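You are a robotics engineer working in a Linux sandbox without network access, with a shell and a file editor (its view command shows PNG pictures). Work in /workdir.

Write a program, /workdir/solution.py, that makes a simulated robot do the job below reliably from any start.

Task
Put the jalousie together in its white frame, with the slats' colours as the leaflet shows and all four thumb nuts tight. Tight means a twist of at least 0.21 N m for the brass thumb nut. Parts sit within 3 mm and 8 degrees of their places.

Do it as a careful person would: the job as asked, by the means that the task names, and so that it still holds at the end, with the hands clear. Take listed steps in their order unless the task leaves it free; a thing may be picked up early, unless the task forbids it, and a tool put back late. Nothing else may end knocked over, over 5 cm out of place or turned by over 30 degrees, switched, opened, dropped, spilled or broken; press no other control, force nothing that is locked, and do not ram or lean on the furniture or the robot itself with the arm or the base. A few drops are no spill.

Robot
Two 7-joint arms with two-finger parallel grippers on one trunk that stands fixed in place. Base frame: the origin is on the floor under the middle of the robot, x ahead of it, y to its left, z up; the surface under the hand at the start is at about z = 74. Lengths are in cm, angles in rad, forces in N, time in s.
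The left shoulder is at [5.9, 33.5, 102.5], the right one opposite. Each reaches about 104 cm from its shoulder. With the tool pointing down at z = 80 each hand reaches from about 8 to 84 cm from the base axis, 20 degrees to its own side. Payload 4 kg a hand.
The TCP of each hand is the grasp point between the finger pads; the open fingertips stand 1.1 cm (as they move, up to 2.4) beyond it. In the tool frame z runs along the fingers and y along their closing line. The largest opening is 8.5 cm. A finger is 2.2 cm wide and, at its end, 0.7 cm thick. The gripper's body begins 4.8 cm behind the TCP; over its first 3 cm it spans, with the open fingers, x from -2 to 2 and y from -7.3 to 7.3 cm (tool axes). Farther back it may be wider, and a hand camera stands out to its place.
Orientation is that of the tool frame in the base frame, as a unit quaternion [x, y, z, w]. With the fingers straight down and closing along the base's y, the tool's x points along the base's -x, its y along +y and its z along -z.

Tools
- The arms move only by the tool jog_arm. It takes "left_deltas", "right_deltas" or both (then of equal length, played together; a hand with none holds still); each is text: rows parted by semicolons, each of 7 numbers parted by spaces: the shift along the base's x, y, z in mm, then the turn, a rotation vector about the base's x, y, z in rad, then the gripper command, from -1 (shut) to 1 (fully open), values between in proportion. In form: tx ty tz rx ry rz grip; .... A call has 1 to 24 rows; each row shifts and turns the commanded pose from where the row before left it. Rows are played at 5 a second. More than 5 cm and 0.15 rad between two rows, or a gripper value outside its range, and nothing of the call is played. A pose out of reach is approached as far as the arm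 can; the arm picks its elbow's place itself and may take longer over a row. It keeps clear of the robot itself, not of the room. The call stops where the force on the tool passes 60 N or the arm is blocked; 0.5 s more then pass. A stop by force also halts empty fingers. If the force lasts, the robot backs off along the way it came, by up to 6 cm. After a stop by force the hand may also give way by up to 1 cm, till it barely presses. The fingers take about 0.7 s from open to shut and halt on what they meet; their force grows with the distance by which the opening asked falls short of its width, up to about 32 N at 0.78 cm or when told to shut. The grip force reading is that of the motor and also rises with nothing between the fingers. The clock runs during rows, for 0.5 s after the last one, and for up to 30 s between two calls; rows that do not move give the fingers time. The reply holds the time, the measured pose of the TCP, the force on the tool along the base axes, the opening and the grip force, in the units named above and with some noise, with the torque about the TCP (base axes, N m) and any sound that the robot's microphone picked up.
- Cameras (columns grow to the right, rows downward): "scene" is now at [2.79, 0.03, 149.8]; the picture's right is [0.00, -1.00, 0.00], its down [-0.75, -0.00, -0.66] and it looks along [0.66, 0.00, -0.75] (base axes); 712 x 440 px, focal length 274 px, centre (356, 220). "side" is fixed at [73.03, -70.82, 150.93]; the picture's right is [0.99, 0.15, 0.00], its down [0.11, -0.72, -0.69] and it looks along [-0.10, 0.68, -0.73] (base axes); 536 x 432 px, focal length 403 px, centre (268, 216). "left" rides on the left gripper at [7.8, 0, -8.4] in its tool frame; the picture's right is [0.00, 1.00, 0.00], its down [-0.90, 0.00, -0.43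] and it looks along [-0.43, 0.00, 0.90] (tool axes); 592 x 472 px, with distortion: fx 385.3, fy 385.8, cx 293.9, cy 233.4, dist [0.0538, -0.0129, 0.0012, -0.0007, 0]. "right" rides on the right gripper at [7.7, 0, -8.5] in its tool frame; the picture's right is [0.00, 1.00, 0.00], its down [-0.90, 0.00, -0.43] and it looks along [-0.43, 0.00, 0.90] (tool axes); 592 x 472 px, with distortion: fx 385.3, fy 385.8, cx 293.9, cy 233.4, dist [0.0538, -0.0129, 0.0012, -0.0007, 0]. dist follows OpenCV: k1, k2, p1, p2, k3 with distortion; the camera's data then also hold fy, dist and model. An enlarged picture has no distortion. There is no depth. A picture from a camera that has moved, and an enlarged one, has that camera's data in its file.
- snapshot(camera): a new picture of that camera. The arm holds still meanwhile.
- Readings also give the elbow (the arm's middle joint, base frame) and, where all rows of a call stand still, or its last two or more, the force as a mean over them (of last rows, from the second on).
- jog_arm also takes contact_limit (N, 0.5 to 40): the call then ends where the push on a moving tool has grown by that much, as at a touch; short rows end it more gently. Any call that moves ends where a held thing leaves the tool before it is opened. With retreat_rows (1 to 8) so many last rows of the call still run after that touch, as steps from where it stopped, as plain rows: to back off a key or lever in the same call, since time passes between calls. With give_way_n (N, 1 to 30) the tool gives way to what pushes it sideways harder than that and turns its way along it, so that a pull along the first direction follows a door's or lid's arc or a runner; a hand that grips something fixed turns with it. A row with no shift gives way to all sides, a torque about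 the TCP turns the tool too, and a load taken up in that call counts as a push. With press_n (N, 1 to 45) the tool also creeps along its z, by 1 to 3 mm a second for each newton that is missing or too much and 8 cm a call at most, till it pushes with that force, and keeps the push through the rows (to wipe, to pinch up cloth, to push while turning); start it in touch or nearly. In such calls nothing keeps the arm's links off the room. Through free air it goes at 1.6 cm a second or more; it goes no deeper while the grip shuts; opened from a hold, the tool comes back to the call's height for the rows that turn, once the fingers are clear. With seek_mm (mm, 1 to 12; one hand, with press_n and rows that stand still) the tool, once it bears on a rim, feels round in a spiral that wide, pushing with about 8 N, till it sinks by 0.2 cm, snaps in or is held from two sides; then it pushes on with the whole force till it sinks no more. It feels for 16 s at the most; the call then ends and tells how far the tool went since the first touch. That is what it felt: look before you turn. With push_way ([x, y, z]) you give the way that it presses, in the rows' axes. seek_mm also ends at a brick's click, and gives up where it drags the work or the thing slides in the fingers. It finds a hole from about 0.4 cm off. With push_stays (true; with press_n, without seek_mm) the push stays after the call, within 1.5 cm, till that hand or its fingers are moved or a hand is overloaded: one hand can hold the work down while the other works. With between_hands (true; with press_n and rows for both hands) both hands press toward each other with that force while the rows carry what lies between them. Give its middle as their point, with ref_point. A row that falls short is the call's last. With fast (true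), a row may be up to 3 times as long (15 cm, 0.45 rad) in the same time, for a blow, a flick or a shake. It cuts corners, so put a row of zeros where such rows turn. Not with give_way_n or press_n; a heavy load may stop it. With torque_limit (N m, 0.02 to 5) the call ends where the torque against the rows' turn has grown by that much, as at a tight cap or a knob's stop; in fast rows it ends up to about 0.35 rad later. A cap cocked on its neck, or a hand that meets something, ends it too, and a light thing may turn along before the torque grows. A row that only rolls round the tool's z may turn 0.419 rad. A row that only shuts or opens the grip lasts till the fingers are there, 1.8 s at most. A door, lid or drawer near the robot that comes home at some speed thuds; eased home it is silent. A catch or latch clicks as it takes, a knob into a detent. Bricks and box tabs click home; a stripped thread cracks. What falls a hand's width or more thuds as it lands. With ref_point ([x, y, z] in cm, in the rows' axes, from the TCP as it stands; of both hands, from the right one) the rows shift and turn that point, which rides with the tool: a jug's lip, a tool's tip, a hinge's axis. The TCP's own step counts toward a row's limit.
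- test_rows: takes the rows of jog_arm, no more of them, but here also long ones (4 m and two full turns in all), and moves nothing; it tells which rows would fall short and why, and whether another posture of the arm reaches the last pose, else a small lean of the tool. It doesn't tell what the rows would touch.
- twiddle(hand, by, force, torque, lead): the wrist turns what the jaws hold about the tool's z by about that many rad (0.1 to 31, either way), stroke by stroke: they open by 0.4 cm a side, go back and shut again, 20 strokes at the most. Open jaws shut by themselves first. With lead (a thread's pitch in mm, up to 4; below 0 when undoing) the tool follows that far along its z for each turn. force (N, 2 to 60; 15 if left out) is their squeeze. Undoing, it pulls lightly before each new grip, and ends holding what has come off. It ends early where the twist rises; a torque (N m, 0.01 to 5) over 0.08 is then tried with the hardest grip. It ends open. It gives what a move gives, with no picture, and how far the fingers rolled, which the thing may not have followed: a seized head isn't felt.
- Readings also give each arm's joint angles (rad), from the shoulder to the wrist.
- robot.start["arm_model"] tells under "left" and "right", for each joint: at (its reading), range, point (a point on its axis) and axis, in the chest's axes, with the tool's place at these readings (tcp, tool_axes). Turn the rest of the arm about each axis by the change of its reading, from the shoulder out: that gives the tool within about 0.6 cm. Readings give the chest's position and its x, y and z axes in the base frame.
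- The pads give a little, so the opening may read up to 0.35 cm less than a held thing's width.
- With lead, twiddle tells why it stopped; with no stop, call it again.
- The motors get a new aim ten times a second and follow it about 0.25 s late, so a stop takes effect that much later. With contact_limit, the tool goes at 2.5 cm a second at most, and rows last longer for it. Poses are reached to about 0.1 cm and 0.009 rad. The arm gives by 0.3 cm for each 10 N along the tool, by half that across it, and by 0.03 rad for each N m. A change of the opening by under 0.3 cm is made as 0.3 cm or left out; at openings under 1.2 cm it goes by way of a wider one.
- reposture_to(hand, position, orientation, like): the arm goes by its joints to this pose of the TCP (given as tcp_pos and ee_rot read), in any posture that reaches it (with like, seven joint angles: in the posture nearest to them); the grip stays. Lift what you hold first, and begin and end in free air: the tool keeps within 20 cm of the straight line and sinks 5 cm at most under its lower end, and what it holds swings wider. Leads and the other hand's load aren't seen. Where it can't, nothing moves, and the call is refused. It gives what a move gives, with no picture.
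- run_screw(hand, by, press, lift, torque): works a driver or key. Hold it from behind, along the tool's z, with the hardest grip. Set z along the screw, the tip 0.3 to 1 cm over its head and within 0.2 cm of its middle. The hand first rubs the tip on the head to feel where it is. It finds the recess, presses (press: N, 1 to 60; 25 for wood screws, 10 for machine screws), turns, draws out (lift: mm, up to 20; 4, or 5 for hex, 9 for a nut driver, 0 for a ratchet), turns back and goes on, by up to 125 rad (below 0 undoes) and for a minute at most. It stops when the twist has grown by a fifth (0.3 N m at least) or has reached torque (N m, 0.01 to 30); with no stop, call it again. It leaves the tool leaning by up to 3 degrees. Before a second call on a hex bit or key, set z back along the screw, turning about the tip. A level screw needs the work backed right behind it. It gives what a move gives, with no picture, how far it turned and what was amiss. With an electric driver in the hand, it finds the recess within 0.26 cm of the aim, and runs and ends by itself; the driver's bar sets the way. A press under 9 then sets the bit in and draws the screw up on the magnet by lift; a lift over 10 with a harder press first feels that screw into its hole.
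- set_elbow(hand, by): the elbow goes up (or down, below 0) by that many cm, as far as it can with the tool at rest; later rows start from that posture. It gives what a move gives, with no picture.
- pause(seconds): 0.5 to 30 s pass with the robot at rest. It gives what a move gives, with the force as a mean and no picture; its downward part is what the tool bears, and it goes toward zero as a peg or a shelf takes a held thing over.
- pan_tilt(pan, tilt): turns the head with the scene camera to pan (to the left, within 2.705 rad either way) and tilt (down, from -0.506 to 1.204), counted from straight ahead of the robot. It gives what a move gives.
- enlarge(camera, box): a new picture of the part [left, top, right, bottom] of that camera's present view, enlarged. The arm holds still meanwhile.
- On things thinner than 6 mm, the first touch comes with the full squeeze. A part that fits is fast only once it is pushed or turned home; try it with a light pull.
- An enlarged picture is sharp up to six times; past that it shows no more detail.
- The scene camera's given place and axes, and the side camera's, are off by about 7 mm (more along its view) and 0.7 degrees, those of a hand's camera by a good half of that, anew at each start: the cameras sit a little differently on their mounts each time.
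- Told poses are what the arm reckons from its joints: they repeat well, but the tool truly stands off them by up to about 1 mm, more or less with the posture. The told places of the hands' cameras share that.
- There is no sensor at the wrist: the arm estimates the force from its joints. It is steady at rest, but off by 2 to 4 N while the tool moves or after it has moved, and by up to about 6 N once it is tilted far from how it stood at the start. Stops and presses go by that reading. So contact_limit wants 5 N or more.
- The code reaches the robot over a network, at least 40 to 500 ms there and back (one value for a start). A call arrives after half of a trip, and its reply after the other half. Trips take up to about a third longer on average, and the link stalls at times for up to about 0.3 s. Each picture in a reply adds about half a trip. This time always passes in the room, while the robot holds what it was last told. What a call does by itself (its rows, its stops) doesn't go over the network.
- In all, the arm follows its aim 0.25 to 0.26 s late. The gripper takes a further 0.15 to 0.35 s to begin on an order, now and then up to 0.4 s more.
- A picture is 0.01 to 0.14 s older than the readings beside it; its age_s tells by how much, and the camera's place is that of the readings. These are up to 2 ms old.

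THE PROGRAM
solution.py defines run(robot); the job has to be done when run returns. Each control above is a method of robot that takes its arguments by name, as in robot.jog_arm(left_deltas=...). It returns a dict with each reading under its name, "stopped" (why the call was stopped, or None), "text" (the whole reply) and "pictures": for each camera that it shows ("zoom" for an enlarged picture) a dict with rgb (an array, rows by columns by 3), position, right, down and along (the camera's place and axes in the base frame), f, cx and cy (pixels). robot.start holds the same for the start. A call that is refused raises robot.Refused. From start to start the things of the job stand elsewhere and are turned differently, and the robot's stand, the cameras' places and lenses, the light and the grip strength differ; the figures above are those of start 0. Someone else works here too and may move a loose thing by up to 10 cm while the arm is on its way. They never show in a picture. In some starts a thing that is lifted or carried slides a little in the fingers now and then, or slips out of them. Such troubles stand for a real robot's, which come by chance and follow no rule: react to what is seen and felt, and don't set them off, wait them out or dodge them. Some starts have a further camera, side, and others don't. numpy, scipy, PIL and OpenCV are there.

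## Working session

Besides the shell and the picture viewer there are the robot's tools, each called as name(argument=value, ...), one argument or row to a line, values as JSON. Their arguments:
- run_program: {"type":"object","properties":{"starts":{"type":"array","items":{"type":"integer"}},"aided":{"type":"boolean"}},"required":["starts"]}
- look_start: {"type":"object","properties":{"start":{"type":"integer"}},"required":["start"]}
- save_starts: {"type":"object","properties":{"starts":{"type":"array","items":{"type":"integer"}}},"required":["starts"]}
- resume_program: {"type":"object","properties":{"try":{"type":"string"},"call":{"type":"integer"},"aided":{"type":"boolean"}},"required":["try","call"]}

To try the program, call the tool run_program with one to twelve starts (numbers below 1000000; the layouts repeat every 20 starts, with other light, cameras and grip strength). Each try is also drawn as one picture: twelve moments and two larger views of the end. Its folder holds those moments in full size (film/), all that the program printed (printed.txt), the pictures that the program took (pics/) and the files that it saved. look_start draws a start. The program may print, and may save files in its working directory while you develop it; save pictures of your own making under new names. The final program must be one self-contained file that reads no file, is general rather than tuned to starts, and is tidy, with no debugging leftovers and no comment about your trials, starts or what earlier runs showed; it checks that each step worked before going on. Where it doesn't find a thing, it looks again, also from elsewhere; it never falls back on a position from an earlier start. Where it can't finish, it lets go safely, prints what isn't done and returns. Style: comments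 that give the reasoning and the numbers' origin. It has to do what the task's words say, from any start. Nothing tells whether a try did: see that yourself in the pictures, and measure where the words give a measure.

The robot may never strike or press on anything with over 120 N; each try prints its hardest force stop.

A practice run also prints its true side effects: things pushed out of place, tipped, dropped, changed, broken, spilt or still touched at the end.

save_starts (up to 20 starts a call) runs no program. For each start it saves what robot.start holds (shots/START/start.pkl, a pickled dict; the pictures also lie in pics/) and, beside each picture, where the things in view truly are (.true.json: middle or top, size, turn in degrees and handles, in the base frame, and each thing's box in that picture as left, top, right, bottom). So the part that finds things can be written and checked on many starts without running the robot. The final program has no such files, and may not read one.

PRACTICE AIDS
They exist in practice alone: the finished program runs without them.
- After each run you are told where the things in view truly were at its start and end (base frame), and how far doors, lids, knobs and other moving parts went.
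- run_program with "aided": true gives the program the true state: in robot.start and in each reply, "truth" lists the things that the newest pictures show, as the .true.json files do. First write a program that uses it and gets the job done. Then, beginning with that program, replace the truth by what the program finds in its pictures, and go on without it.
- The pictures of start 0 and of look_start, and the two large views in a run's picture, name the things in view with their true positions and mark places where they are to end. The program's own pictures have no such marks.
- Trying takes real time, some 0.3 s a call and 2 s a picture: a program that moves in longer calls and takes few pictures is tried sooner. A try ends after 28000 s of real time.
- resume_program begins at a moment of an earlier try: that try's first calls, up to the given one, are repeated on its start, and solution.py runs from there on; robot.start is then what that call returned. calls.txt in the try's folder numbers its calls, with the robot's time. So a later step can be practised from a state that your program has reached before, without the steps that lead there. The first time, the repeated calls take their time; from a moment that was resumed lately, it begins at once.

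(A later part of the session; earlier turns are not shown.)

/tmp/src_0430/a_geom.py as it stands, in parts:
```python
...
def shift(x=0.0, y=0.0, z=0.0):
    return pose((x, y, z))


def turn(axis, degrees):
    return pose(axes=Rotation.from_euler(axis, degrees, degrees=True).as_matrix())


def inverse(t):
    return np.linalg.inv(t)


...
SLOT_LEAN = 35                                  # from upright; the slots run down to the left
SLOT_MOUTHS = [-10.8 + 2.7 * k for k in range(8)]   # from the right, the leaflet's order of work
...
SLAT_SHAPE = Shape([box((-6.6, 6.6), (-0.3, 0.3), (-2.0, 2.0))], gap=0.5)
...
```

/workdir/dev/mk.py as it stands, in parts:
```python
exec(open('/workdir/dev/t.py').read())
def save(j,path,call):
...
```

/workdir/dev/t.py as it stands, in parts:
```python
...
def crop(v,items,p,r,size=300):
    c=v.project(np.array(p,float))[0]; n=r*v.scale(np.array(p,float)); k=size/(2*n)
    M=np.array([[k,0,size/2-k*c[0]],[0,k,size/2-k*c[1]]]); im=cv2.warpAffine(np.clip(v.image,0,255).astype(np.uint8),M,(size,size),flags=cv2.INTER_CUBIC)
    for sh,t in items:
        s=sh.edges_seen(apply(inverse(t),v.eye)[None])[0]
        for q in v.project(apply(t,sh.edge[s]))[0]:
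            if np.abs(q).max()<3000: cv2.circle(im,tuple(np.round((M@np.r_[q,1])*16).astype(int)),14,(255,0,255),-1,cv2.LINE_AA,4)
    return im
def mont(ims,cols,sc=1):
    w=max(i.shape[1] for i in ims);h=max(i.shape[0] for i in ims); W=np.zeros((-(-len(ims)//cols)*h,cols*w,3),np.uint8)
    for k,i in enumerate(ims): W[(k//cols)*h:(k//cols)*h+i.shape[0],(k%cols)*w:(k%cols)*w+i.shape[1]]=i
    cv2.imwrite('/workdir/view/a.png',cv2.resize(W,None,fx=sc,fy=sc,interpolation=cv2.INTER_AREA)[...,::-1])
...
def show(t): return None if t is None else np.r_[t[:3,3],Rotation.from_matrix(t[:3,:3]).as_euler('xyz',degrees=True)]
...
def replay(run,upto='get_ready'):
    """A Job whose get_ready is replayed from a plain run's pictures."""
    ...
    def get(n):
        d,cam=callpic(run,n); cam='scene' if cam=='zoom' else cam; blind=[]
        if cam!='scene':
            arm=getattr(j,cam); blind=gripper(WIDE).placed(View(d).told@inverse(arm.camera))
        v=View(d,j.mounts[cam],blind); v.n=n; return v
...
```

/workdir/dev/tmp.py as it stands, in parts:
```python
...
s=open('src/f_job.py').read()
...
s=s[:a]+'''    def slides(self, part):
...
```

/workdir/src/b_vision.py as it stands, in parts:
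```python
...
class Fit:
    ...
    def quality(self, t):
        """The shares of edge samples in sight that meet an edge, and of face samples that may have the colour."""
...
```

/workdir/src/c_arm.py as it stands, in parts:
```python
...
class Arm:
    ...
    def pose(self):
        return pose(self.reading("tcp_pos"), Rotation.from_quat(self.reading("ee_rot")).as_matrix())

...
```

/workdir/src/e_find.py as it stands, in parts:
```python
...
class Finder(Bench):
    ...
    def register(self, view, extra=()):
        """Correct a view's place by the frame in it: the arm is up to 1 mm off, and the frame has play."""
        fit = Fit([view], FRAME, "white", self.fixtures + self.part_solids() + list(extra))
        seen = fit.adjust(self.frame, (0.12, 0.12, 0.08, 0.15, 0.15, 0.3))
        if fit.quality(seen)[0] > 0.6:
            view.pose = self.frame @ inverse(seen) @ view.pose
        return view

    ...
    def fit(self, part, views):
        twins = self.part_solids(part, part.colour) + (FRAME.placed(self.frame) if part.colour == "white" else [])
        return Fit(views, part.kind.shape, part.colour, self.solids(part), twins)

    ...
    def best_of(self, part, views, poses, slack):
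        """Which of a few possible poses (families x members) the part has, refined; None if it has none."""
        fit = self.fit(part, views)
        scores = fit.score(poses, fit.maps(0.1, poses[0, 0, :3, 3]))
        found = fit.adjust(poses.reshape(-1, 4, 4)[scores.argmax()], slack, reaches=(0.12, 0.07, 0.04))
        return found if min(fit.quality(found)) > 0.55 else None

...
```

View /workdir/runs/035_start305/film.png

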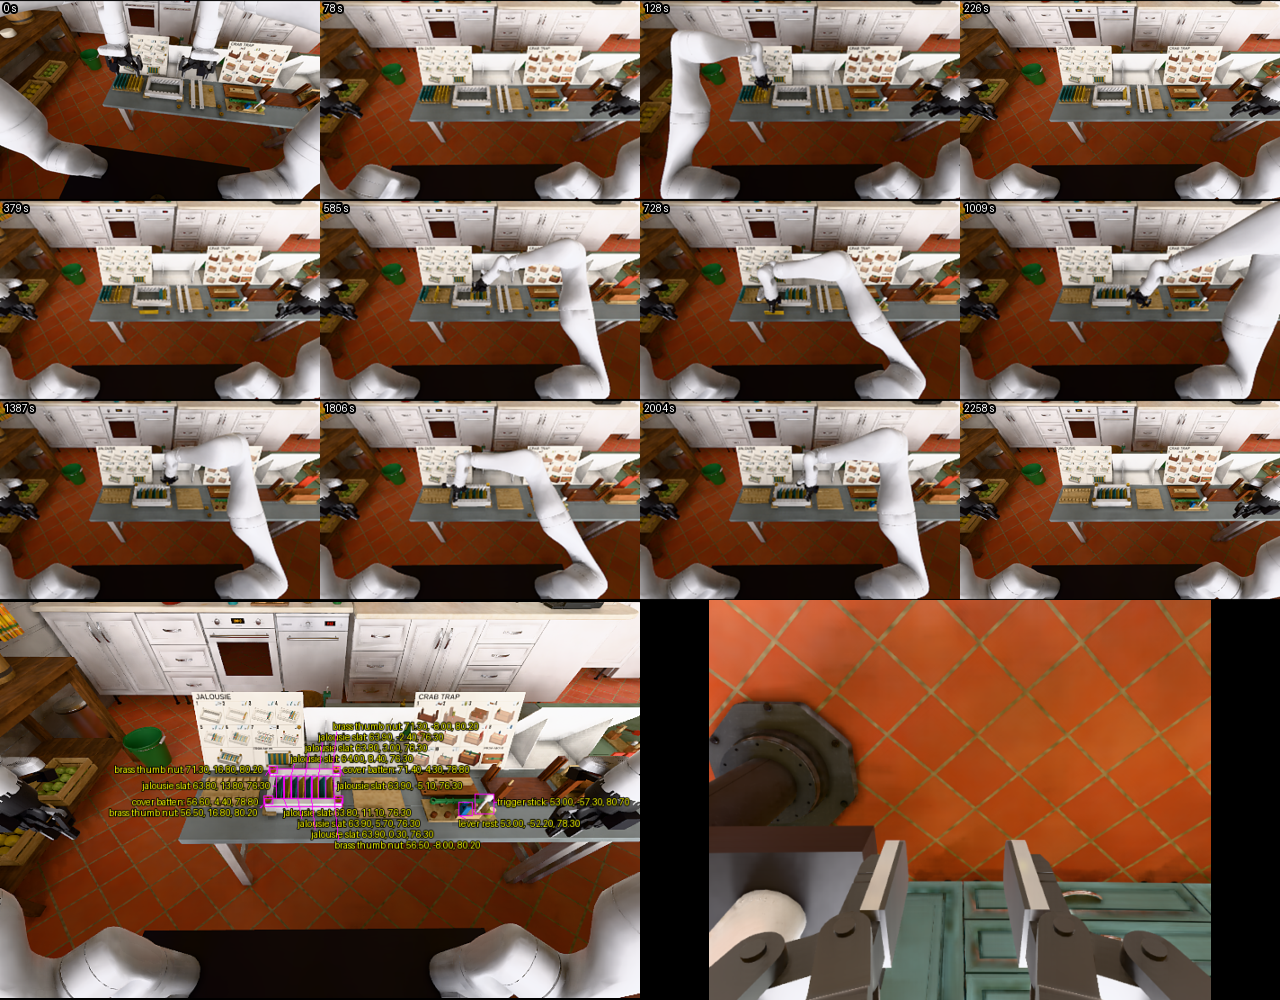

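```bash
cd /workdir; cat dev/t.py; sed -n '/def check_seat/,/def put_aside/p' src/f_job.py; ls runs/035_start305 runs/035_start305/pics | head -80
```

```text
import pickle,time,sys,json,glob,os
for f in ('a_geom','b_vision','c_arm','d_bench','e_find','f_job'): exec(open('/workdir/src/%s.py'%f).read())
np.set_printoptions(precision=2,suppress=True,linewidth=170)
def rd(n): return sorted(glob.glob('/workdir/runs/%s*'%n))[0]
def pic(run,name):
    p=glob.glob(rd(run)+'/pics/%s*.png'%name)[0]; d=json.load(open(p[:-4]+'.json')); d['rgb']=cv2.imread(p)[...,::-1].copy(); return d
def draw(v,items,k=1):
    im=cv2.resize(np.clip(v.image,0,255).astype(np.uint8),None,fx=k,fy=k,interpolation=cv2.INTER_CUBIC)
    for sh,t in items:
        s=sh.edges_seen(apply(inverse(t),v.eye)[None])[0]
        for p in v.project(apply(t,sh.edge[s]))[0]:
            if np.abs(p).max()<3000: cv2.circle(im,tuple(np.round(((p+.5)*k-.5)*16).astype(int)),12,(255,0,255),-1,cv2.LINE_AA,4)
    return im
def crop(v,items,p,r,size=300):
    c=v.project(np.array(p,float))[0]; n=r*v.scale(np.array(p,float)); k=size/(2*n)
    M=np.array([[k,0,size/2-k*c[0]],[0,k,size/2-k*c[1]]]); im=cv2.warpAffine(np.clip(v.image,0,255).astype(np.uint8),M,(size,size),flags=cv2.INTER_CUBIC)
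    for sh,t in items:
        s=sh.edges_seen(apply(inverse(t),v.eye)[None])[0]
        for q in v.project(apply(t,sh.edge[s]))[0]:
            if np.abs(q).max()<3000: cv2.circle(im,tuple(np.round((M@np.r_[q,1])*16).astype(int)),14,(255,0,255),-1,cv2.LINE_AA,4)
    return im
def mont(ims,cols,sc=1):
    w=max(i.shape[1] for i in ims);h=max(i.shape[0] for i in ims); W=np.zeros((-(-len(ims)//cols)*h,cols*w,3),np.uint8)
    for k,i in enumerate(ims): W[(k//cols)*h:(k//cols)*h+i.shape[0],(k%cols)*w:(k%cols)*w+i.shape[1]]=i
    cv2.imwrite('/workdir/view/a.png',cv2.resize(W,None,fx=sc,fy=sc,interpolation=cv2.INTER_AREA)[...,::-1])
def pics(run,names,cols=2,sc=1): mont([pic(run,n)['rgb'] for n in names],cols,sc)
def show(t): return None if t is None else np.r_[t[:3,3],Rotation.from_matrix(t[:3,:3]).as_euler('xyz',degrees=True)]
def rect(v,x0,x1,y0,y1,z,s):
    X,Y=np.meshgrid(np.arange(x1,x0,-1/s),np.arange(y1,y0,-1/s),indexing='ij'); uv=v.project(np.stack([X,Y,0*X+z],-1))[0].astype(np.float32)
    return np.clip(cv2.remap(v.image,uv[...,0],uv[...,1],cv2.INTER_LINEAR),0,255).astype(np.uint8)
_P={}
def nth(run,n):
    if run not in _P: _P[run]=sorted([p for p in glob.glob(rd(run)+'/pics/*.png') if not os.path.basename(p).startswith('000_')],key=lambda p:int(os.path.basename(p).split('_')[0]))
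    p=_P[run][n-1]; d=json.load(open(p[:-4]+'.json')); d['rgb']=cv2.imread(p)[...,::-1].copy(); d['name']=os.path.basename(p); return d
_F={}
def fits(run):
    if run not in _F: _F[run]=pickle.load(open(rd(run)+'/fits.pkl','rb'))
    return _F[run]
def fv(run,k):
    f=fits(run)[k]; vs=[]
    for n,p in f['views']:
        d=nth(run,n); v=View(d); v.pose=p; v.name=d['name']; vs.append(v)
    return vs,globals()[f['shape']],f['t']
def state(run,name='end'):
    def dec(o):
        if isinstance(o,list): return [dec(x) for x in o]
        if isinstance(o,dict) and '_t' in o:
            x=object.__new__(globals()[o.pop('_t')]); x.__dict__.update(o)
            if isinstance(x,Part): x.kind={'slat':SLAT,'batten':BATTEN,'nut':NUT}[x.kind]
            if isinstance(x,View): x.image=x.image.astype(np.float32)
            return x
        if isinstance(o,dict): return {k:dec(v) for k,v in o.items()}
        return o
    d=dec(pickle.load(open(rd(run)+'/%s.pkl'%name,'rb'))); j=object.__new__(Job); j.__dict__.update(d['st']); j.link=object.__new__(Link); j.link.last=d['last']
    j.arms=[]
    for a in d['arms']: x=object.__new__(Arm); x.__dict__.update(a); x.link=j.link; j.arms.append(x)
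    j.left,j.right=j.arms; return j
def showfit(run,ks,k=1,cols=2):
    ims=[]
    for i in ks:
        vs,sh,t=fv(run,i); ims+=[draw(v,[(sh,t)],k) for v in vs]
    mont(ims,cols)
def callpic(run,n):
    p=glob.glob(rd(run)+'/pics/%03d_*.png'%n)[0]; d=json.load(open(p[:-4]+'.json')); d['rgb']=cv2.imread(p)[...,::-1].copy(); return d,os.path.basename(p)[:-4].split('_')[1]
def replay(run,upto='get_ready'):
    """A Job whose get_ready is replayed from a plain run's pictures."""
    base=state('018_start21','s07'); j=object.__new__(Job); j.__dict__.update(base.__dict__)
    j.frame=j.bare=None; j.table=74.; j.fixtures=[]; j.mounts={c:np.eye(4) for c in('scene','left','right')}
    j.slats=[Part(SLAT,c) for c in('yellow','teal') for _ in range(4)]; j.battens=[Part(BATTEN,'white') for _ in range(2)]; j.nuts=[Part(NUT,'yellow') for _ in range(4)]
    j.numbers=sorted(int(os.path.basename(p).split('_')[0]) for p in glob.glob(rd(run)+'/pics/*.png') if not os.path.basename(p).startswith('000')); j.at=0
    def get(n):
        d,cam=callpic(run,n); cam='scene' if cam=='zoom' else cam; blind=[]
        if cam!='scene':
            arm=getattr(j,cam); blind=gripper(WIDE).placed(View(d).told@inverse(arm.camera))
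        v=View(d,j.mounts[cam],blind); v.n=n; return v
    def nxt(*a,**k):
        j.at=min(n for n in j.numbers if n>j.at); return get(j.at)
    calls=[int(l.split()[0]) for l in open(rd(run)+'/calls.txt') if l.split()[-1] in('snapshot','enlarge')]
    j.get=lambda c:get(j.numbers[calls.index(c)]); j.snap=j.zoom=j.look=nxt; j.look_twice=lambda *a:[nxt(),nxt()]; j.park=lambda *a:None; j.link.call=lambda *a,**k:None
    j.calibrate(); j.map_table(); j.colours=j.read_leaflet(); j.find_stock(j.battens,ON_TRAY,TRAY); j.find_stock(j.slats,IN_RACK,RACK)
    return j
def bycall(run,cs,cols=3,sc=0.7):
    numbers=sorted(int(os.path.basename(p).split('_')[0]) for p in glob.glob(rd(run)+'/pics/*.png') if not os.path.basename(p).startswith('000'))
    calls=[int(l.split()[0]) for l in open(rd(run)+'/calls.txt') if l.split()[-1] in('snapshot','enlarge')]
    ims=[]
    for c in cs:
        im=callpic(run,numbers[calls.index(c)])[0]['rgb']; im=cv2.resize(im,(592,int(im.shape[0]*592/im.shape[1]))); cv2.putText(im,str(c),(5,30),0,1,(255,0,255),2); ims.append(im)
    mont(ims,cols,sc)
    def check_seat(self, arm, part, seat):
        """Measure a bar that has been let go over its seat; tells by how much its worst corner is off."""
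        corners, half = part.kind.shape.corners, part.kind.shape.corners.max()
        part.pose, part.sure = seat, False
        # In its guides a bar can only hang too high, at one end or both.
        hangs = [[seat @ shift(z=z) @ turn("y", a) for z in np.arange(0, 3.3, 0.15)] for a in np.arange(-14, 15)]
        for along in (0, 0.7, -0.7):        # white on white shows few edges: if need be, look at its ends
            close = self.look(arm, apply(seat, (along * half, 0, 0)), 22) if along else self.snap(arm.name)
            views = [self.register(view) for view in (close, self.zoom(seat[:3, 3], half + 8))]
            found = self.best_of(part, views, np.array(hangs), (0.02, 0.02, 0.2, 0.1, 1.5, 0.1))
            if found is not None:
                part.pose, part.sure = found, True
                off = np.linalg.norm(apply(found, corners) - apply(seat, corners), axis=1)
                return max(apart(found, seat)[0], off.max() - 0.15)     # its ends are seen less well
        raise Trouble("the %s isn't to be seen in its place" % part.kind.name)

    def push_home(self, arm, part, seat):
        """Press a bar that hangs in its guides down with the shut fingertips, toward its higher end.

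        Tells how far over its place the bar then stands there, by touch.
        """
        half, _, top = part.kind.shape.corners.max(0)
        local, out = inverse(seat) @ part.pose, seat[:3, 2]
        along = np.clip(local[2, 0] * 30, -0.6, 0.6) * half
        hands = [attitude(yaw, lean, roll) @ back(fingertip(0))
                 for yaw in (0, 180) for lean in (15, 30, 45) for roll in (0, 12, -12, 24, -24, 35, -35)]
        tools = np.array([[seat @ shift(along, 0, top - apply(t, gripper(0).corners)[:, 2].min()) @ t] for t in hands])
        best = self.cheapest(arm, tools, np.zeros(len(tools)), Grip(None, 0, 0), self.solids(part))[1]
        if best is None:
            raise Trouble("the %s can't be pushed home" % part.kind.name)
        above = moved(tools[best, 0], (local[2, 3] + along * local[2, 0] + 1.5) * out)
        arm.jaws(0)
        self.travel(arm, above)
        short = arm.feel(moved(tools[best, 0], -0.2 * out), limit=10, pace=0.3)
        arm.move(above, above @ back(4))
        arm.jaws(WIDE / 2)
        return short - 0.2

    def put_aside(self, arm):
runs/035_start305:
calls.txt
film
film.png
pics
printed.txt
solution.py

runs/035_start305/pics:
000_left.json
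000_left.png
000_right.json
000_right.png
000_scene.json
000_scene.png
000_side.json
000_side.png
010_scene.json
010_scene.png
011_zoom.json
011_zoom.png
015_right.json
015_right.png
018_right.json
018_right.png
022_right.json
022_right.png
026_right.json
026_right.png
030_right.json
030_right.png
038_left.json
038_left.png
041_left.json
041_left.png
045_left.json
045_left.png
050_zoom.json
050_zoom.png
051_scene.json
051_scene.png
052_zoom.json
052_zoom.png
053_zoom.json
053_zoom.png
057_right.json
057_right.png
060_right.json
060_right.png
066_zoom.json
066_zoom.png
070_left.json
070_left.png
073_left.json
073_left.png
077_left.json
077_left.png
102_right.json
102_right.png
1038_right.json
1038_right.png
1042_zoom.json
1042_zoom.png
114_right.json
114_right.png
115_zoom.json
115_zoom.png
126_right.json
126_right.png
127_zoom.json
127_zoom.png
132_zoom.json
132_zoom.png
133_scene.json
133_scene.png
136_right.json
136_right.png
137_right.json
137_right.png
138_zoom.json
```

```bash
cd /workdir; export OMP_NUM_THREADS=1 OPENBLAS_NUM_THREADS=1; sed -n 95,260p runs/035_start305/calls.txt | awk '{printf "%s:%s:%s ", $1,$2,substr($4,1,4)}'; echo; cat src/e_find.py
```

```text
95:178.4:jog_ 96:180.7:jog_ 97:182.2:jog_ 98:184.8:jog_ 99:186.3:jog_ 100:188.0:jog_ 101:189.5:jog_ 102:189.9:snap 103:190.4:enla 104:191.6:test 105:195.6:jog_ 106:197.4:repo 107:197.8:enla 108:198.5:snap 109:199.2:test 110:203.2:jog_ 111:203.6:snap 112:204.1:snap 113:204.7:enla 114:205.9:test 115:209.9:jog_ 116:211.0:repo 117:211.4:enla 118:212.1:snap 119:212.8:test 120:216.8:jog_ 121:217.2:snap 122:217.8:snap 123:218.3:enla 124:219.6:test 125:223.6:jog_ 126:224.7:repo 127:225.1:enla 128:225.8:snap 129:226.4:test 130:230.5:jog_ 131:230.8:snap 132:231.5:snap 133:232.1:enla 134:233.6:test 135:237.5:jog_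 136:238.6:repo 137:238.9:enla 138:239.6:snap 139:240.2:test 140:244.1:jog_ 141:244.5:snap 142:245.1:snap 143:245.7:enla 144:246.8:test 145:250.8:jog_ 146:251.9:repo 147:252.3:enla 148:253.0:snap 149:253.9:test 150:257.4:jog_ 151:257.7:snap 152:260.1:jog_ 153:261.3:jog_ 154:262.6:jog_ 155:263.9:jog_ 156:266.1:jog_ 157:267.6:jog_ 158:269.7:jog_ 159:270.5:test 160:275.8:jog_ 161:278.4:jog_ 162:279.9:jog_ 163:281.6:jog_ 164:283.1:jog_ 165:283.5:test 166:287.6:jog_ 167:288.8:repo 168:289.2:test 169:293.6:jog_ 170:294.0:snap 171:296.1:jog_ 172:297.4:jog_ 173:298.6:jog_ 174:299.9:jog_ 175:302.2:jog_ 176:303.9:jog_ 177:305.5:jog_ 178:306.1:test 179:311.2:jog_ 180:311.6:snap 181:312.1:enla 182:314.6:jog_ 183:315.9:jog_ 184:317.1:jog_ 185:319.4:jog_ 186:320.9:jog_ 187:323.5:jog_ 188:325.5:jog_ 189:327.2:jog_ 190:328.5:jog_ 191:328.9:snap 192:329.4:enla 193:333.4:test 194:337.7:jog_ 195:339.6:repo 196:340.0:enla 197:340.7:snap 198:341.5:test 199:345.2:jog_ 200:345.6:snap 201:347.9:jog_ 202:349.2:jog_ 203:350.5:jog_ 204:351.8:jog_ 205:354.1:jog_ 206:355.7:jog_ 207:358.0:jog_ 208:359.4:test 209:365.1:jog_ 210:366.4:jog_ 211:369.1:jog_ 212:370.5:jog_ 213:372.2:jog_ 214:373.7:jog_ 215:374.1:test 216:378.2:jog_ 217:379.4:repo 218:379.8:test 219:384.3:jog_ 220:384.6:snap 221:386.8:jog_ 222:388.1:jog_ 223:389.4:jog_ 224:390.6:jog_ 225:392.9:jog_ 226:394.6:jog_ 227:396.3:jog_ 228:396.9:test 229:402.0:jog_ 230:402.3:snap 231:402.9:enla 232:405.4:jog_ 233:406.6:jog_ 234:407.9:jog_ 235:410.2:jog_ 236:411.6:jog_ 237:414.3:jog_ 238:416.1:jog_ 239:417.8:jog_ 240:419.2:jog_ 241:419.6:snap 242:420.2:enla 243:421.6:test 244:425.9:jog_ 245:427.8:repo 246:428.2:test 247:431.7:jog_ 248:432.0:snap 249:434.2:jog_ 250:435.5:jog_ 251:436.7:jog_ 252:438.0:jog_ 253:440.3:jog_ 254:441.8:jog_ 255:443.8:jog_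 256:444.4:test 257:449.2:jog_ 258:451.7:jog_ 259:453.0:jog_ 260:454.7:jog_ 


# ---------------------------------------------------------------------------------- finding

VIEW_ATTITUDES = np.array([attitude(yaw, lean, roll) for yaw in range(-80, 81, 20)
                           for lean in range(0, 51, 10) for roll in (0, 17, -17, 35, -35)])


class Finder(Bench):
    """Calibrates the cameras and finds the parts."""

    def __init__(self, robot):
        super().__init__(robot)
        self.mounts = {camera: np.eye(4) for camera in ("scene", "left", "right")}
        self.overview = None

    def view(self, picture, camera):
        return View(picture, self.mounts[camera], self.left.solids() + self.right.solids())

    def snap(self, camera):
        return self.view(self.link.call("snapshot", camera=camera)["pictures"][camera], camera)

    def zoom(self, point, half_width):
        """The scene camera's picture of so many cm to each side of a point; sharp up to six times."""
        whole = np.array([self.overview.width, self.overview.height])
        size = whole * np.clip(2 * half_width * self.overview.scale(point) / whole[0], 1 / 6, 1)
        corner = np.clip(self.overview.project(point)[0] - size / 2, 0, whole - size)
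        reply = self.link.call("enlarge", camera="scene", box=[int(round(v)) for v in (*corner, *corner + size)])
        return self.view(reply["pictures"]["zoom"], "scene")

    def viewpoint(self, arm, point, distance, wish, unlike=()):
        """Cost and tool pose for a look at point, near the attitude wished and unlike the given views."""
        farther = np.repeat([0, 3, 6], len(VIEW_ATTITUDES))     # near the leaflets only that leaves the hand room
        tools = np.tile(VIEW_ATTITUDES, (3, 1, 1))
        cameras = tools @ arm.camera
        tools[:, :3, 3] = point - (distance + farther[:, None]) * cameras[:, :3, 2] - cameras[:, :3, 3]
        costs = arm.strain(tools) + farther + np.tile([apart(t, wish)[1] for t in VIEW_ATTITUDES], 3) / 15
        for view in unlike:     # two views fix a thing's depth if they are 25 degrees apart
            costs += np.maximum(0, 25 - angle(cameras[:, :3, 2], point - view.eye)) / 3
        solids = self.solids()
        for i in np.argsort(costs)[:np.count_nonzero(costs < 14)]:
            points = apply(tools[i], gripper(WIDE).skin)
            if self.room(points, solids) > 2.5 and points[:, 2].min() > self.table + 7.5:
                return costs[i], tools[i]
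        return np.inf, None

    def look(self, arm, point, distance, wish=attitude(lean=20), unlike=()):
        tool = self.viewpoint(arm, point, distance, wish, unlike)[1]
        if tool is None:
            raise Trouble("the %s hand can't look there" % arm.name)
        self.park(self.other(arm))
        arm.asked = WIDE        # open fingers hide the least
        self.travel(arm, tool)
        return self.snap(arm.name)

    def look_twice(self, point, distance):
        """Two views of a point by the hand that gets there best."""
        arm = min(self.arms, key=lambda a: self.viewpoint(a, point, distance, attitude(lean=20))[0]
                  - 0.03 * a.side * (point[1] - self.frame[1, 3]))
        first = self.look(arm, point, distance)
        return [first, self.look(arm, point, distance, attitude(lean=20, roll=-25 * arm.side), [first])]

    # The frame and the cameras.

    def frame_in(self, view, guess, reach):
        """The frame's pose as this one view has it, within reach cm of the guess; None if it isn't there."""
        seeds = grid_of(guess, reach, reach, 0.5, (-2, 0, 2))
        guess = Fit([view], FRAME_OUTLINE, "white").search(seeds, 0.5, keep=4)[0]
        fit = Fit([view], FRAME, "white")
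        # A camera is off most along its view, and the row of slots has false fits near the true one.
        starts = [moved(guess, share * (guess[:3, 3] - view.eye)) for share in (0, -0.025, 0.025)]
        reaches = (0.5, 0.3, 0.2, 0.12, 0.07, 0.04)
        found = max((fit.adjust(start, (1,) * 6, reaches=reaches) for start in starts), key=fit.quality)
        return found if min(fit.quality(found)) > 0.72 else None

    def find_frame(self):
        """Search all the table within the arms' reach; returns the close view and the frame's pose in it."""
        for tilt in (0.9, 1.05, 0.75):
            self.link.call("pan_tilt", pan=0, tilt=tilt)
            self.link.call("pause", seconds=0.5)
            self.overview = self.snap("scene")
            seeds = grid_of(shift(62, 0, self.table + FRAME_HEIGHT), 28, 40, 1.5, range(-32, 33, 8))
            for guess in Fit([self.overview], FRAME_OUTLINE, "white").search(seeds, 1.5, level=True, keep=6)[:3]:
                view = self.zoom(guess[:3, 3], 20)
                found = self.frame_in(view, guess, 1)
                if found is not None:
                    self.frame = guess
                    return view, found
        raise Trouble("the frame isn't to be seen")

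    def calibrate(self):
        """Fix the frame's pose and the three cameras' mounts from several views of the frame."""
        scene, in_scene = self.find_frame()
        start, corners, sightings = self.frame, FRAME.corners[::12], []
        # Turns about all three axes show a mount's shift; a sideways move alone shows its roll.
        looks = ((-6, 0, 20, 0), (6, 0, 20, 0), (0, 20, 20, 35), (0, 80, 40, 0), (0, -20, 0, 0))
        for arm, count in ((self.right, 5), (self.left, 3)):
            views, mirror = [], -arm.side
            for y, yaw, lean, roll in looks[:count]:
                wish = attitude(mirror * yaw, lean, mirror * roll)
                view = self.look(arm, apply(start, (-2, mirror * y, 0)), 27, wish)
                found = self.frame_in(view, start, 3)
                if found is not None:
                    views.append((view.told, apply(inverse(view.pose) @ found, corners)))
            if len(views) < count - 1:
                raise Trouble("the %s camera doesn't see the frame" % arm.name)
            sightings.append(views)

        def unpack(x):
            return stepped(start, np.r_[x[:3], 0, 0, x[3]]), twist(x[4:].reshape(2, 6))

        def misses(x):
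            frame, mounts = unpack(x)
            # A view's corners are off together by about 0.5 mm; a mount by 5 mm and 0.4 degrees.
            off = [apply(inverse(told @ mount) @ frame, corners) - seen
                   for views, mount in zip(sightings, mounts) for told, seen in views]
            return np.r_[np.ravel(off) / (0.05 * np.sqrt(len(corners))), x[4:] / np.tile(np.repeat([0.5, 0.007], 3), 2)]

        best = least_squares(misses, np.zeros(16), x_scale="jac").x
        self.frame, (self.mounts["right"], self.mounts["left"]) = unpack(best)
        self.mounts["scene"] = inverse(scene.told) @ self.frame @ inverse(in_scene) @ scene.pose
        self.table = self.frame[2, 3] - FRAME_HEIGHT
        self.fixtures = BRACKETS.placed(self.frame @ shift(z=-FRAME_HEIGHT))

    def register(self, view, extra=()):
        """Correct a view's place by the frame in it: the arm is up to 1 mm off, and the frame has play."""
        fit = Fit([view], FRAME, "white", self.fixtures + self.part_solids() + list(extra))
        seen = fit.adjust(self.frame, (0.12, 0.12, 0.08, 0.15, 0.15, 0.3))
        if fit.quality(seen)[0] > 0.6:
            view.pose = self.frame @ inverse(seen) @ view.pose
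        return view

    def follow_frame(self):
        """Measure the frame anew, with the arms away: any push may use up its 1 mm of play."""
        self.park(*self.arms)
        fit = Fit([self.zoom(self.frame[:3, 3], 20)], FRAME, "white", self.fixtures + self.part_solids())
        found = fit.adjust(self.frame, (0.2, 0.2, 0.001, 0.001, 0.001, 0.6), level=True, reaches=(0.3, 0.2, 0.12, 0.07))
        if fit.quality(found)[0] > 0.6:
            for part in self.parts:
                if part.fitted:
                    part.pose = found @ inverse(self.frame) @ part.pose
            self.frame = found

    def read_leaflet(self):
        """The slats' colours from the right, off the view from above: the largest patch of just those two."""
        for y, half_width in ((12, 28), (32, 28), (-12, 28), (0, 50)):
            view = self.zoom(apply(self.frame, (20, y, 6)), half_width)
            r, g, b = np.moveaxis(view.image, -1, 0) + 4
            teal, yellow = (r < 0.75 * g) & (b > 0.7 * g), (b < 0.65 * r) & (g > 0.6 * r) & (g < r)
            to_cm = view.scale(apply(self.frame, (20, y, 6)))
            # The stripes are parted by thin lines; all other coloured drawings are under 2.5 cm wide.
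            patch = (teal | yellow).astype(np.uint8)
            patch = cv2.morphologyEx(patch, cv2.MORPH_CLOSE, np.ones((int(0.3 * to_cm) + 1,) * 2))
            patch = cv2.morphologyEx(patch, cv2.MORPH_OPEN, np.ones((int(2.5 * to_cm),) * 2))
            count, labels, stats, centres = cv2.connectedComponentsWithStats(patch)
            for i in 1 + np.argsort(-stats[1:, cv2.CC_STAT_AREA]):
                row = int(centres[i, 1])
                columns = np.flatnonzero(labels[row] == i)
                behind = self.before_leaflets(view.at_height(centres[i], self.table)) < -3
                if behind and len(columns) > 24:
                    shares = [teal[row - 2:row + 3, stripe].mean() for stripe in np.array_split(columns[::-1], 8)]
                    if sum(share > 0.6 for share in shares) == 4 and sum(share < 0.4 for share in shares) == 4:
                        return ["teal" if share > 0.5 else "yellow" for share in shares]
        raise Trouble("the leaflet can't be read")

    def map_table(self):
        """With the arms away, note where the table shows its plain grey."""
        self.follow_frame()
        self.overview = view = self.snap("scene")
        cells = np.stack(np.meshgrid(np.arange(92), np.arange(220), indexing="ij"), -1) * self.CELL + self.MAP_FROM
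        points = apply(self.frame, np.dstack([cells, np.full(cells.shape[:2], -FRAME_HEIGHT)]))
        pixels = view.project(points)[0].astype(np.float32)
        colours = np.log(cv2.remap(view.image, pixels[..., 0], pixels[..., 1], cv2.INTER_LINEAR) + 4)
        # The sample is all the strip before the kit: a slat there tints the table round it for some way.
        change = colours - np.median(colours[(np.abs(cells - (-15, 5)) < (4, 34)).all(-1)], axis=0)
        plain = (np.ptp(change, axis=-1) < 0.18) & (np.abs(change.mean(-1) + 0.1) < 0.4)
        self.bare = ndimage.distance_transform_edt(np.pad(ndimage.median_filter(plain, 3), 1))[1:-1, 1:-1] * self.CELL

    # The loose parts.

    def fit(self, part, views):
        twins = self.part_solids(part, part.colour) + (FRAME.placed(self.frame) if part.colour == "white" else [])
        return Fit(views, part.kind.shape, part.colour, self.solids(part), twins)

    def laid_flat(self, part, t):
        """The pose t with its lowest face flat on what is under it; None if nothing is, within 8 mm."""
        spin = turn("z", 30 if part.kind is NUT else 0)     # a nut bears on its corners, as it does in the jaws
        up = max(part.kind.shape.solids[0].placed(t @ spin).normals, key=lambda normal: normal[2])
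        t = stepped(t, np.r_[0, 0, 0, unit(np.cross(up, UP)) * np.radians(angle(up, UP))])
        skin = apply(t @ spin, part.kind.shape.skin) + 0.8 * UP
        level = skin[:, 2].min()
        # The fixtures' rims are known to 4 mm only, so just what is under its middle counts of them.
        middle = np.c_[rod(4, 0.4, (0, 0), t[:2, 3])[0], np.full(4, level)]
        fall = min([level - self.table] + [solid.entry(middle, -UP).min() for solid in self.solids(part)]
                   + [solid.entry(skin, -UP).min() for solid in self.part_solids(part, sure=True)])
        return moved(t, (0.8 - fall) * UP) if 0 < fall < 1.6 else None

    def detect(self, part, views, seeds, reach, level=False, least=0.5, expected=None):
        """The part's best pose from these seeds; None if the pictures don't bear it out.

        The likely poses, the expected one or else those that lie flat, win a near tie. Pictures tell a
        small thing's tilt poorly, and a bar whose ends are out of sight fits anywhere along itself.
        """
        fit = self.fit(part, views)
        found = list(fit.search(seeds, reach, level)[:4])
        if level:
            slack = (0.3, 0.3, 0.1 if len(views) > 1 else 0.02, 0.3, 0.3, 4)
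            likely = [] if expected is None else [fit.adjust(expected, slack, level)]
        else:
            slack = (0.3, 0.3, 0.3, 6, 6, 6)
            if part.kind is NUT:        # from afar its hexagon looks the same either way up
                found += [t @ shift(z=0.7) @ DOWN for t in found[:2]]
            else:                       # a bar's roll and its place along itself show least: the search may stall
                slid = np.array([[t @ shift(x) for x in np.arange(-7, 7.1, 0.1)] for t in found[:2]])
                slid = slid[range(len(slid)), fit.score(slid, fit.maps(0.2, found[0][:3, 3])).argmax(1)]
                found += [fit.adjust(t @ turn("x", a), slack) for t in slid for a in (0, 12, -12)]
            # Two views may disagree on the height by 5 mm, so it is left free till the choice is made.
            flat = [fit.adjust(t, (0.3, 0.3, 0.3, 0.01, 0.01, 6), level=True)
                    for t in (self.laid_flat(part, t) for t in found) if t is not None]
            likely = [t for t in flat if self.laid_flat(part, t) is not None]
        found = np.array([fit.adjust(t, slack, level, (0.12, 0.07, 0.04)) for t in found] + likely)
        scores = fit.score(found[:, None], fit.maps(0.04, found[0, :3, 3]))[:, 0]
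        scores[len(found) - len(likely):] += 0.13 * np.abs(scores.max())
        if level or part.kind is not NUT:       # the score alone favours a roll that shows more edges, met or not
            scores += [0.5 * fit.quality(t)[0] for t in found]
        best = found[scores.argmax()]
        edges, colour = fit.quality(best)
        rested = None if level else self.laid_flat(part, best)
        if rested is not None and np.radians(apart(best, rested)[1]) * part.kind.shape.solids[0].radius < 0.2:
            best = rested
        return best if edges > least and colour > 0.5 and self.claim(part, best, views, edges) else None

    def claim(self, part, t, views, edges):
        """Whether the part may have the pose t, which fits this share of its edges, for all the other parts.

        Two things can't be in one place. But a falling part may have knocked another aside, so a clear
        fit ousts a booked pose that the views bear out less. A mere guess doesn't count against a bar.
        """
        points = apply(t, part.kind.shape.face)
        rivals = [other for other in self.parts
                  if other is not part and other.pose is not None and (other.sure or part.kind is NUT)
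                  and min(solid.distance(points).min() for solid in other.kind.shape.placed(other.pose)) < -0.25]
        for other in rivals:
            if other.fitted or edges < max(0.85, self.fit(other, views).quality(other.pose)[0] + 0.15):
                return False
        for other in rivals:
            other.lose()
        return True

    def best_of(self, part, views, poses, slack):
        """Which of a few possible poses (families x members) the part has, refined; None if it has none."""
        fit = self.fit(part, views)
        scores = fit.score(poses, fit.maps(0.1, poses[0, 0, :3, 3]))
        found = fit.adjust(poses.reshape(-1, 4, 4)[scores.argmax()], slack, reaches=(0.12, 0.07, 0.04))
        return found if min(fit.quality(found)) > 0.55 else None

    def blobs(self, view, part):
        """Patches of the part's colour that no known thing explains, the likeliest first.

        Each comes as points along its pixels' rays, from just over what lies behind to 4.5 cm before it.
        """
        fit = self.fit(part, [view])
        pixels = np.stack(np.meshgrid(np.arange(view.width), np.arange(view.height)), -1)
        rays = view.rays(pixels)
        depth = np.minimum(view.depths(self.solids(part)), (self.table - view.eye[2]) / np.minimum(rays[..., 2], -0.05))
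        behind = view.eye + rays * depth[..., None]
        to_cm = view.focal[0] / np.median(depth)
        mask = (fit.tints[0] > 0) & (self.before_leaflets(behind) > 0.3) & (view.depths(view.blind) == FAR)
        # The tray ends 37 cm right of the frame's middle. Only nuts get much farther, toward another kit's wood.
        local = apply(inverse(self.frame), behind)
        mask &= (np.abs(local[..., :2]).max(-1) < 56) & ((local[..., 1] > -43) | (part.kind is NUT))
        mask = cv2.morphologyEx(mask.astype(np.uint8), cv2.MORPH_OPEN, np.ones((int(0.35 * to_cm) + 1,) * 2))
        count, labels, stats, centres = cv2.connectedComponentsWithStats(mask)
        areas = stats[:, cv2.CC_STAT_AREA] / to_cm ** 2
        whole = part.kind.shape.area.sum() / 4      # a convex body's mean outline
        found = []
        for i in sorted(np.flatnonzero(areas[1:] > part.kind.least) + 1, key=lambda i: abs(np.log(areas[i] / whole))):
            rows, columns = np.nonzero(labels == i)
            # A thing's middle is most likely near the middle of its patch.
            order = np.argsort(np.hypot(columns - centres[i, 0], rows - centres[i, 1]))
            some = order[(np.linspace(0, 0.95, 24) ** 2 * len(order)).astype(int)]
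            ways, ground = unit(rays[rows[some], columns[some]]), behind[rows[some], columns[some]]
            distances = (1.2, 0.5, 2.0) if part.kind is NUT else (2.0, 0.6, 3.2, 4.5)
            found.append(np.vstack([ground - distance * ways for distance in distances]))
        return found

    def examine(self, part, places):
        """Look closely where the part's middle may be, and fit it in any orientation."""
        try:
            views = self.look_twice(np.median(places, axis=0), part.kind.viewing)
        except Trouble:
            return False
        seeds = np.array([pose(place) for place in places]) @ part.kind.turns[:, None]
        # Edges between faces of one colour are faint, and an upturned nut shows many of them.
        part.pose = self.detect(part, views, seeds, part.kind.reach, least=0.55 if part.kind is NUT else 0.62)
        part.sure = part.pose is not None
        return part.sure

    def lookouts(self, part):
        """Views to search in: the scene camera's, then a hand's from above, first where it was last."""
        places = [apply(self.frame, (-4, y, -2)) for y in (0, 28, -30)]
        if part.last_place is not None:
            places.sort(key=lambda place: np.linalg.norm(place - part.last_place))
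            places.insert(0, part.last_place)
        for place in places:
            self.park(*self.arms)
            yield self.zoom(place, 22)
        for place in places:
            yield self.look(self.left if place[1] > self.frame[1, 3] else self.right, place, 33)

    def locate(self, part):
        """Make sure of the part's pose, searching for it if need be."""
        if part.sure:
            return
        if part.pose is not None:
            near = part.pose[:3, 3] + part.kind.reach * np.array(list(itertools.product((0, -1, 1), repeat=3)))
            part.lose()
            if self.examine(part, near):
                return
        for view in self.lookouts(part):
            for places in self.blobs(view, part)[:2]:
                if self.examine(part, places):
                    return
        part.blocked = 1        # it waits for the others, which may hide it
        raise Missing("a %s %s isn't to be found" % (part.colour if part.kind is SLAT else "loose", part.kind.name))

    def find_stock(self, parts, height, fixture):
        """Find parts that wait side by side, pointing away from the robot, and place their fixture."""
        self.park(*self.arms)
        kind, middles = parts[0].kind, []
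        scene = self.zoom(apply(self.frame, (-3, 0, -2)), 52)
        level = pose((*self.frame[:2, 3], self.table + height), self.frame[:3, :3])
        for part in parts[::4]:
            seeds = grid_of(level, 14, 48, 0.7, (-12, -6, 0, 6, 12))
            middles.append(self.fit(part, [scene]).search(seeds, 0.7, level=True, keep=8)[0])
        middle = pose(np.mean([t[:3, 3] for t in middles], axis=0), middles[0][:3, :3])
        views = self.look_twice(middle[:3, 3], kind.viewing + 2)
        for part in parts:
            part.pose = self.detect(part, views, grid_of(middle, 2.5, 18, 0.4, (-3, 0, 3)), 0.4, level=True)
            part.sure = part.pose is not None
        found = [part.pose for part in parts if part.sure]
        if found:
            self.fixtures += fixture.placed(pose((*np.mean(found, axis=0)[:2, 3], self.table), found[0][:3, :3]))

    def spot_nuts(self):
        """Rough poses of the loose nuts from the scene camera; anyone may have moved them since the last look."""
        self.follow_frame()
        missing = [nut for nut in self.nuts if not nut.fitted]
        for nut in missing:
            nut.lose()
        for y in (-30, 0, 28):
            if not missing:
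                break
            view = self.zoom(apply(self.frame, (-4, y, -3)), 21)
            for places in self.blobs(view, missing[0])[:7]:
                while missing:      # nuts that touch make one patch
                    seeds = np.array([pose(place) for place in places]) @ NUT.turns[::2, None]
                    found = self.detect(missing[0], [view], seeds, 0.5, least=0.75)
                    if found is None:
                        break
                    # One view leaves the distance open: the nut is as far off as it can be without sinking in.
                    ray, solids = unit(found[:3, 3] - view.eye), self.solids(sure=True)
                    for distance in np.arange(-1.5, 3, 0.15):
                        t = moved(found, distance * ray)
                        if self.room(apply(t, NUT.shape.corners), solids, 0.1) < 0.05:
                            break
                    if any(nut.pose is not None and apart(nut.pose, t)[0] < 1.6 for nut in self.nuts):
                        break
                    missing.pop(0).pose = t
```

```bash
cd /workdir; export OMP_NUM_THREADS=1 OPENBLAS_NUM_THREADS=1; cat > dev/q41.py <<'EOF'
exec(open('/workdir/dev/t.py').read())
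R='035_start305'
j=replay(R); print(show(j.frame))
mouth=j.frame@shift(y=SLOT_MOUTHS[0])@turn('x',SLOT_LEAN); seat=mouth@shift(z=-2.39)
part=[s for s in j.slats if s.colour=='yellow']; part=min(part,key=lambda p:p.pose[1,3]); part.pose=seat; part.sure=False
corners=part.kind.shape.corners; ims=[]
hangs = [[seat @ shift(z=z) @ turn("y", a) for z in np.arange(0, 3.3, 0.15)] for a in np.arange(-14, 15)]
for a,b in((102,103),(112,113),(122,123),(142,143)):
    part.pose=seat
    raw=[j.get(a),j.get(b)]; before=[v.pose.copy() for v in raw]
    views=[j.register(v) for v in raw]
    print('reg',[show(j.frame.__class__ and inverse(j.frame)@p@inverse(v.pose)@j.frame) for p,v in zip(before,views)])
    found=j.best_of(part,views,np.array(hangs),(0.02,0.02,0.2,0.1,1.5,0.1))
    print(a,show(inverse(seat)@found) if found is not None else None, j.fit(part,views).quality(found), j.fit(part,views).quality(seat))
    for v in views:
        f=j.best_of(part,[v],np.array(hangs),(0.02,0.02,0.2,0.1,1.5,0.1)); print('   single',show(inverse(seat)@f) if f is not None else None)
    if a<120: ims+=[crop(v,[(SLAT_SHAPE,t)],seat[:3,3],10,450) for v in views for t in (seat,found)]
mont(ims,4,0.8)
EOF
python dev/q41.py
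```

```text
[63.91  4.42 78.28  0.   -0.    0.  ]
reg [array([ 0.05,  0.09,  0.04,  0.11, -0.17,  0.3 ]), array([ 0.05, -0.01, -0.01, -0.02, -0.01,  0.25])]
102 [ 0.01 -0.08  0.52  0.03 -1.68 -0.11] (np.float64(0.9043478260869565), np.float64(1.0)) (np.float64(0.28703703703703703), np.float64(0.9543395449364794))
   single [-0.02 -0.06 -0.2   0.05  5.07  0.  ]
   single [-0.   -0.01  0.59  0.01 -4.97 -0.01]
reg [array([ 0.06, -0.01, -0.06,  0.02,  0.19,  0.27]), array([ 0.07, -0.  , -0.04, -0.06, -0.02,  0.24])]
112 [-0.   -0.02  0.53 -0.19 -4.73  0.01] (np.float64(0.5547945205479452), np.float64(0.9615218809227225)) (np.float64(0.32061068702290074), np.float64(0.9342209514442184))
   single [-0.01 -0.02  0.53 -0.1  -4.77  0.  ]
   single [-0.01 -0.    0.66  0.06 -3.09 -0.01]
reg [array([ 0.05, -0.02, -0.07,  0.07,  0.15,  0.23]), array([ 0.07, -0.  , -0.04, -0.04, -0.01,  0.25])]
122 [-0.01 -0.02  0.53 -0.17 -4.75  0.01] (np.float64(0.5586206896551724), np.float64(0.9615797579277481)) (np.float64(0.2595419847328244), np.float64(0.9389833416042672))
   single [-0.01 -0.02  0.45 -0.12 -3.42  0.  ]
   single [-0.01 -0.    0.66  0.07 -3.12 -0.01]
reg [array([ 0.05, -0.01, -0.08,  0.09,  0.16,  0.22]), array([ 0.08, -0.  , -0.04, -0.06, -0.02,  0.24])]
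142 [-0.02 -0.02  0.54 -0.14 -4.88  0.02] (np.float64(0.5510204081632653), np.float64(0.9614183775506394)) (np.float64(0.366412213740458), np.float64(0.9342334431675295))
   single [-0.02 -0.02  0.45 -0.1  -3.41  0.01]
   single [-0.01 -0.01  0.66  0.07 -3.08 -0.01]
```

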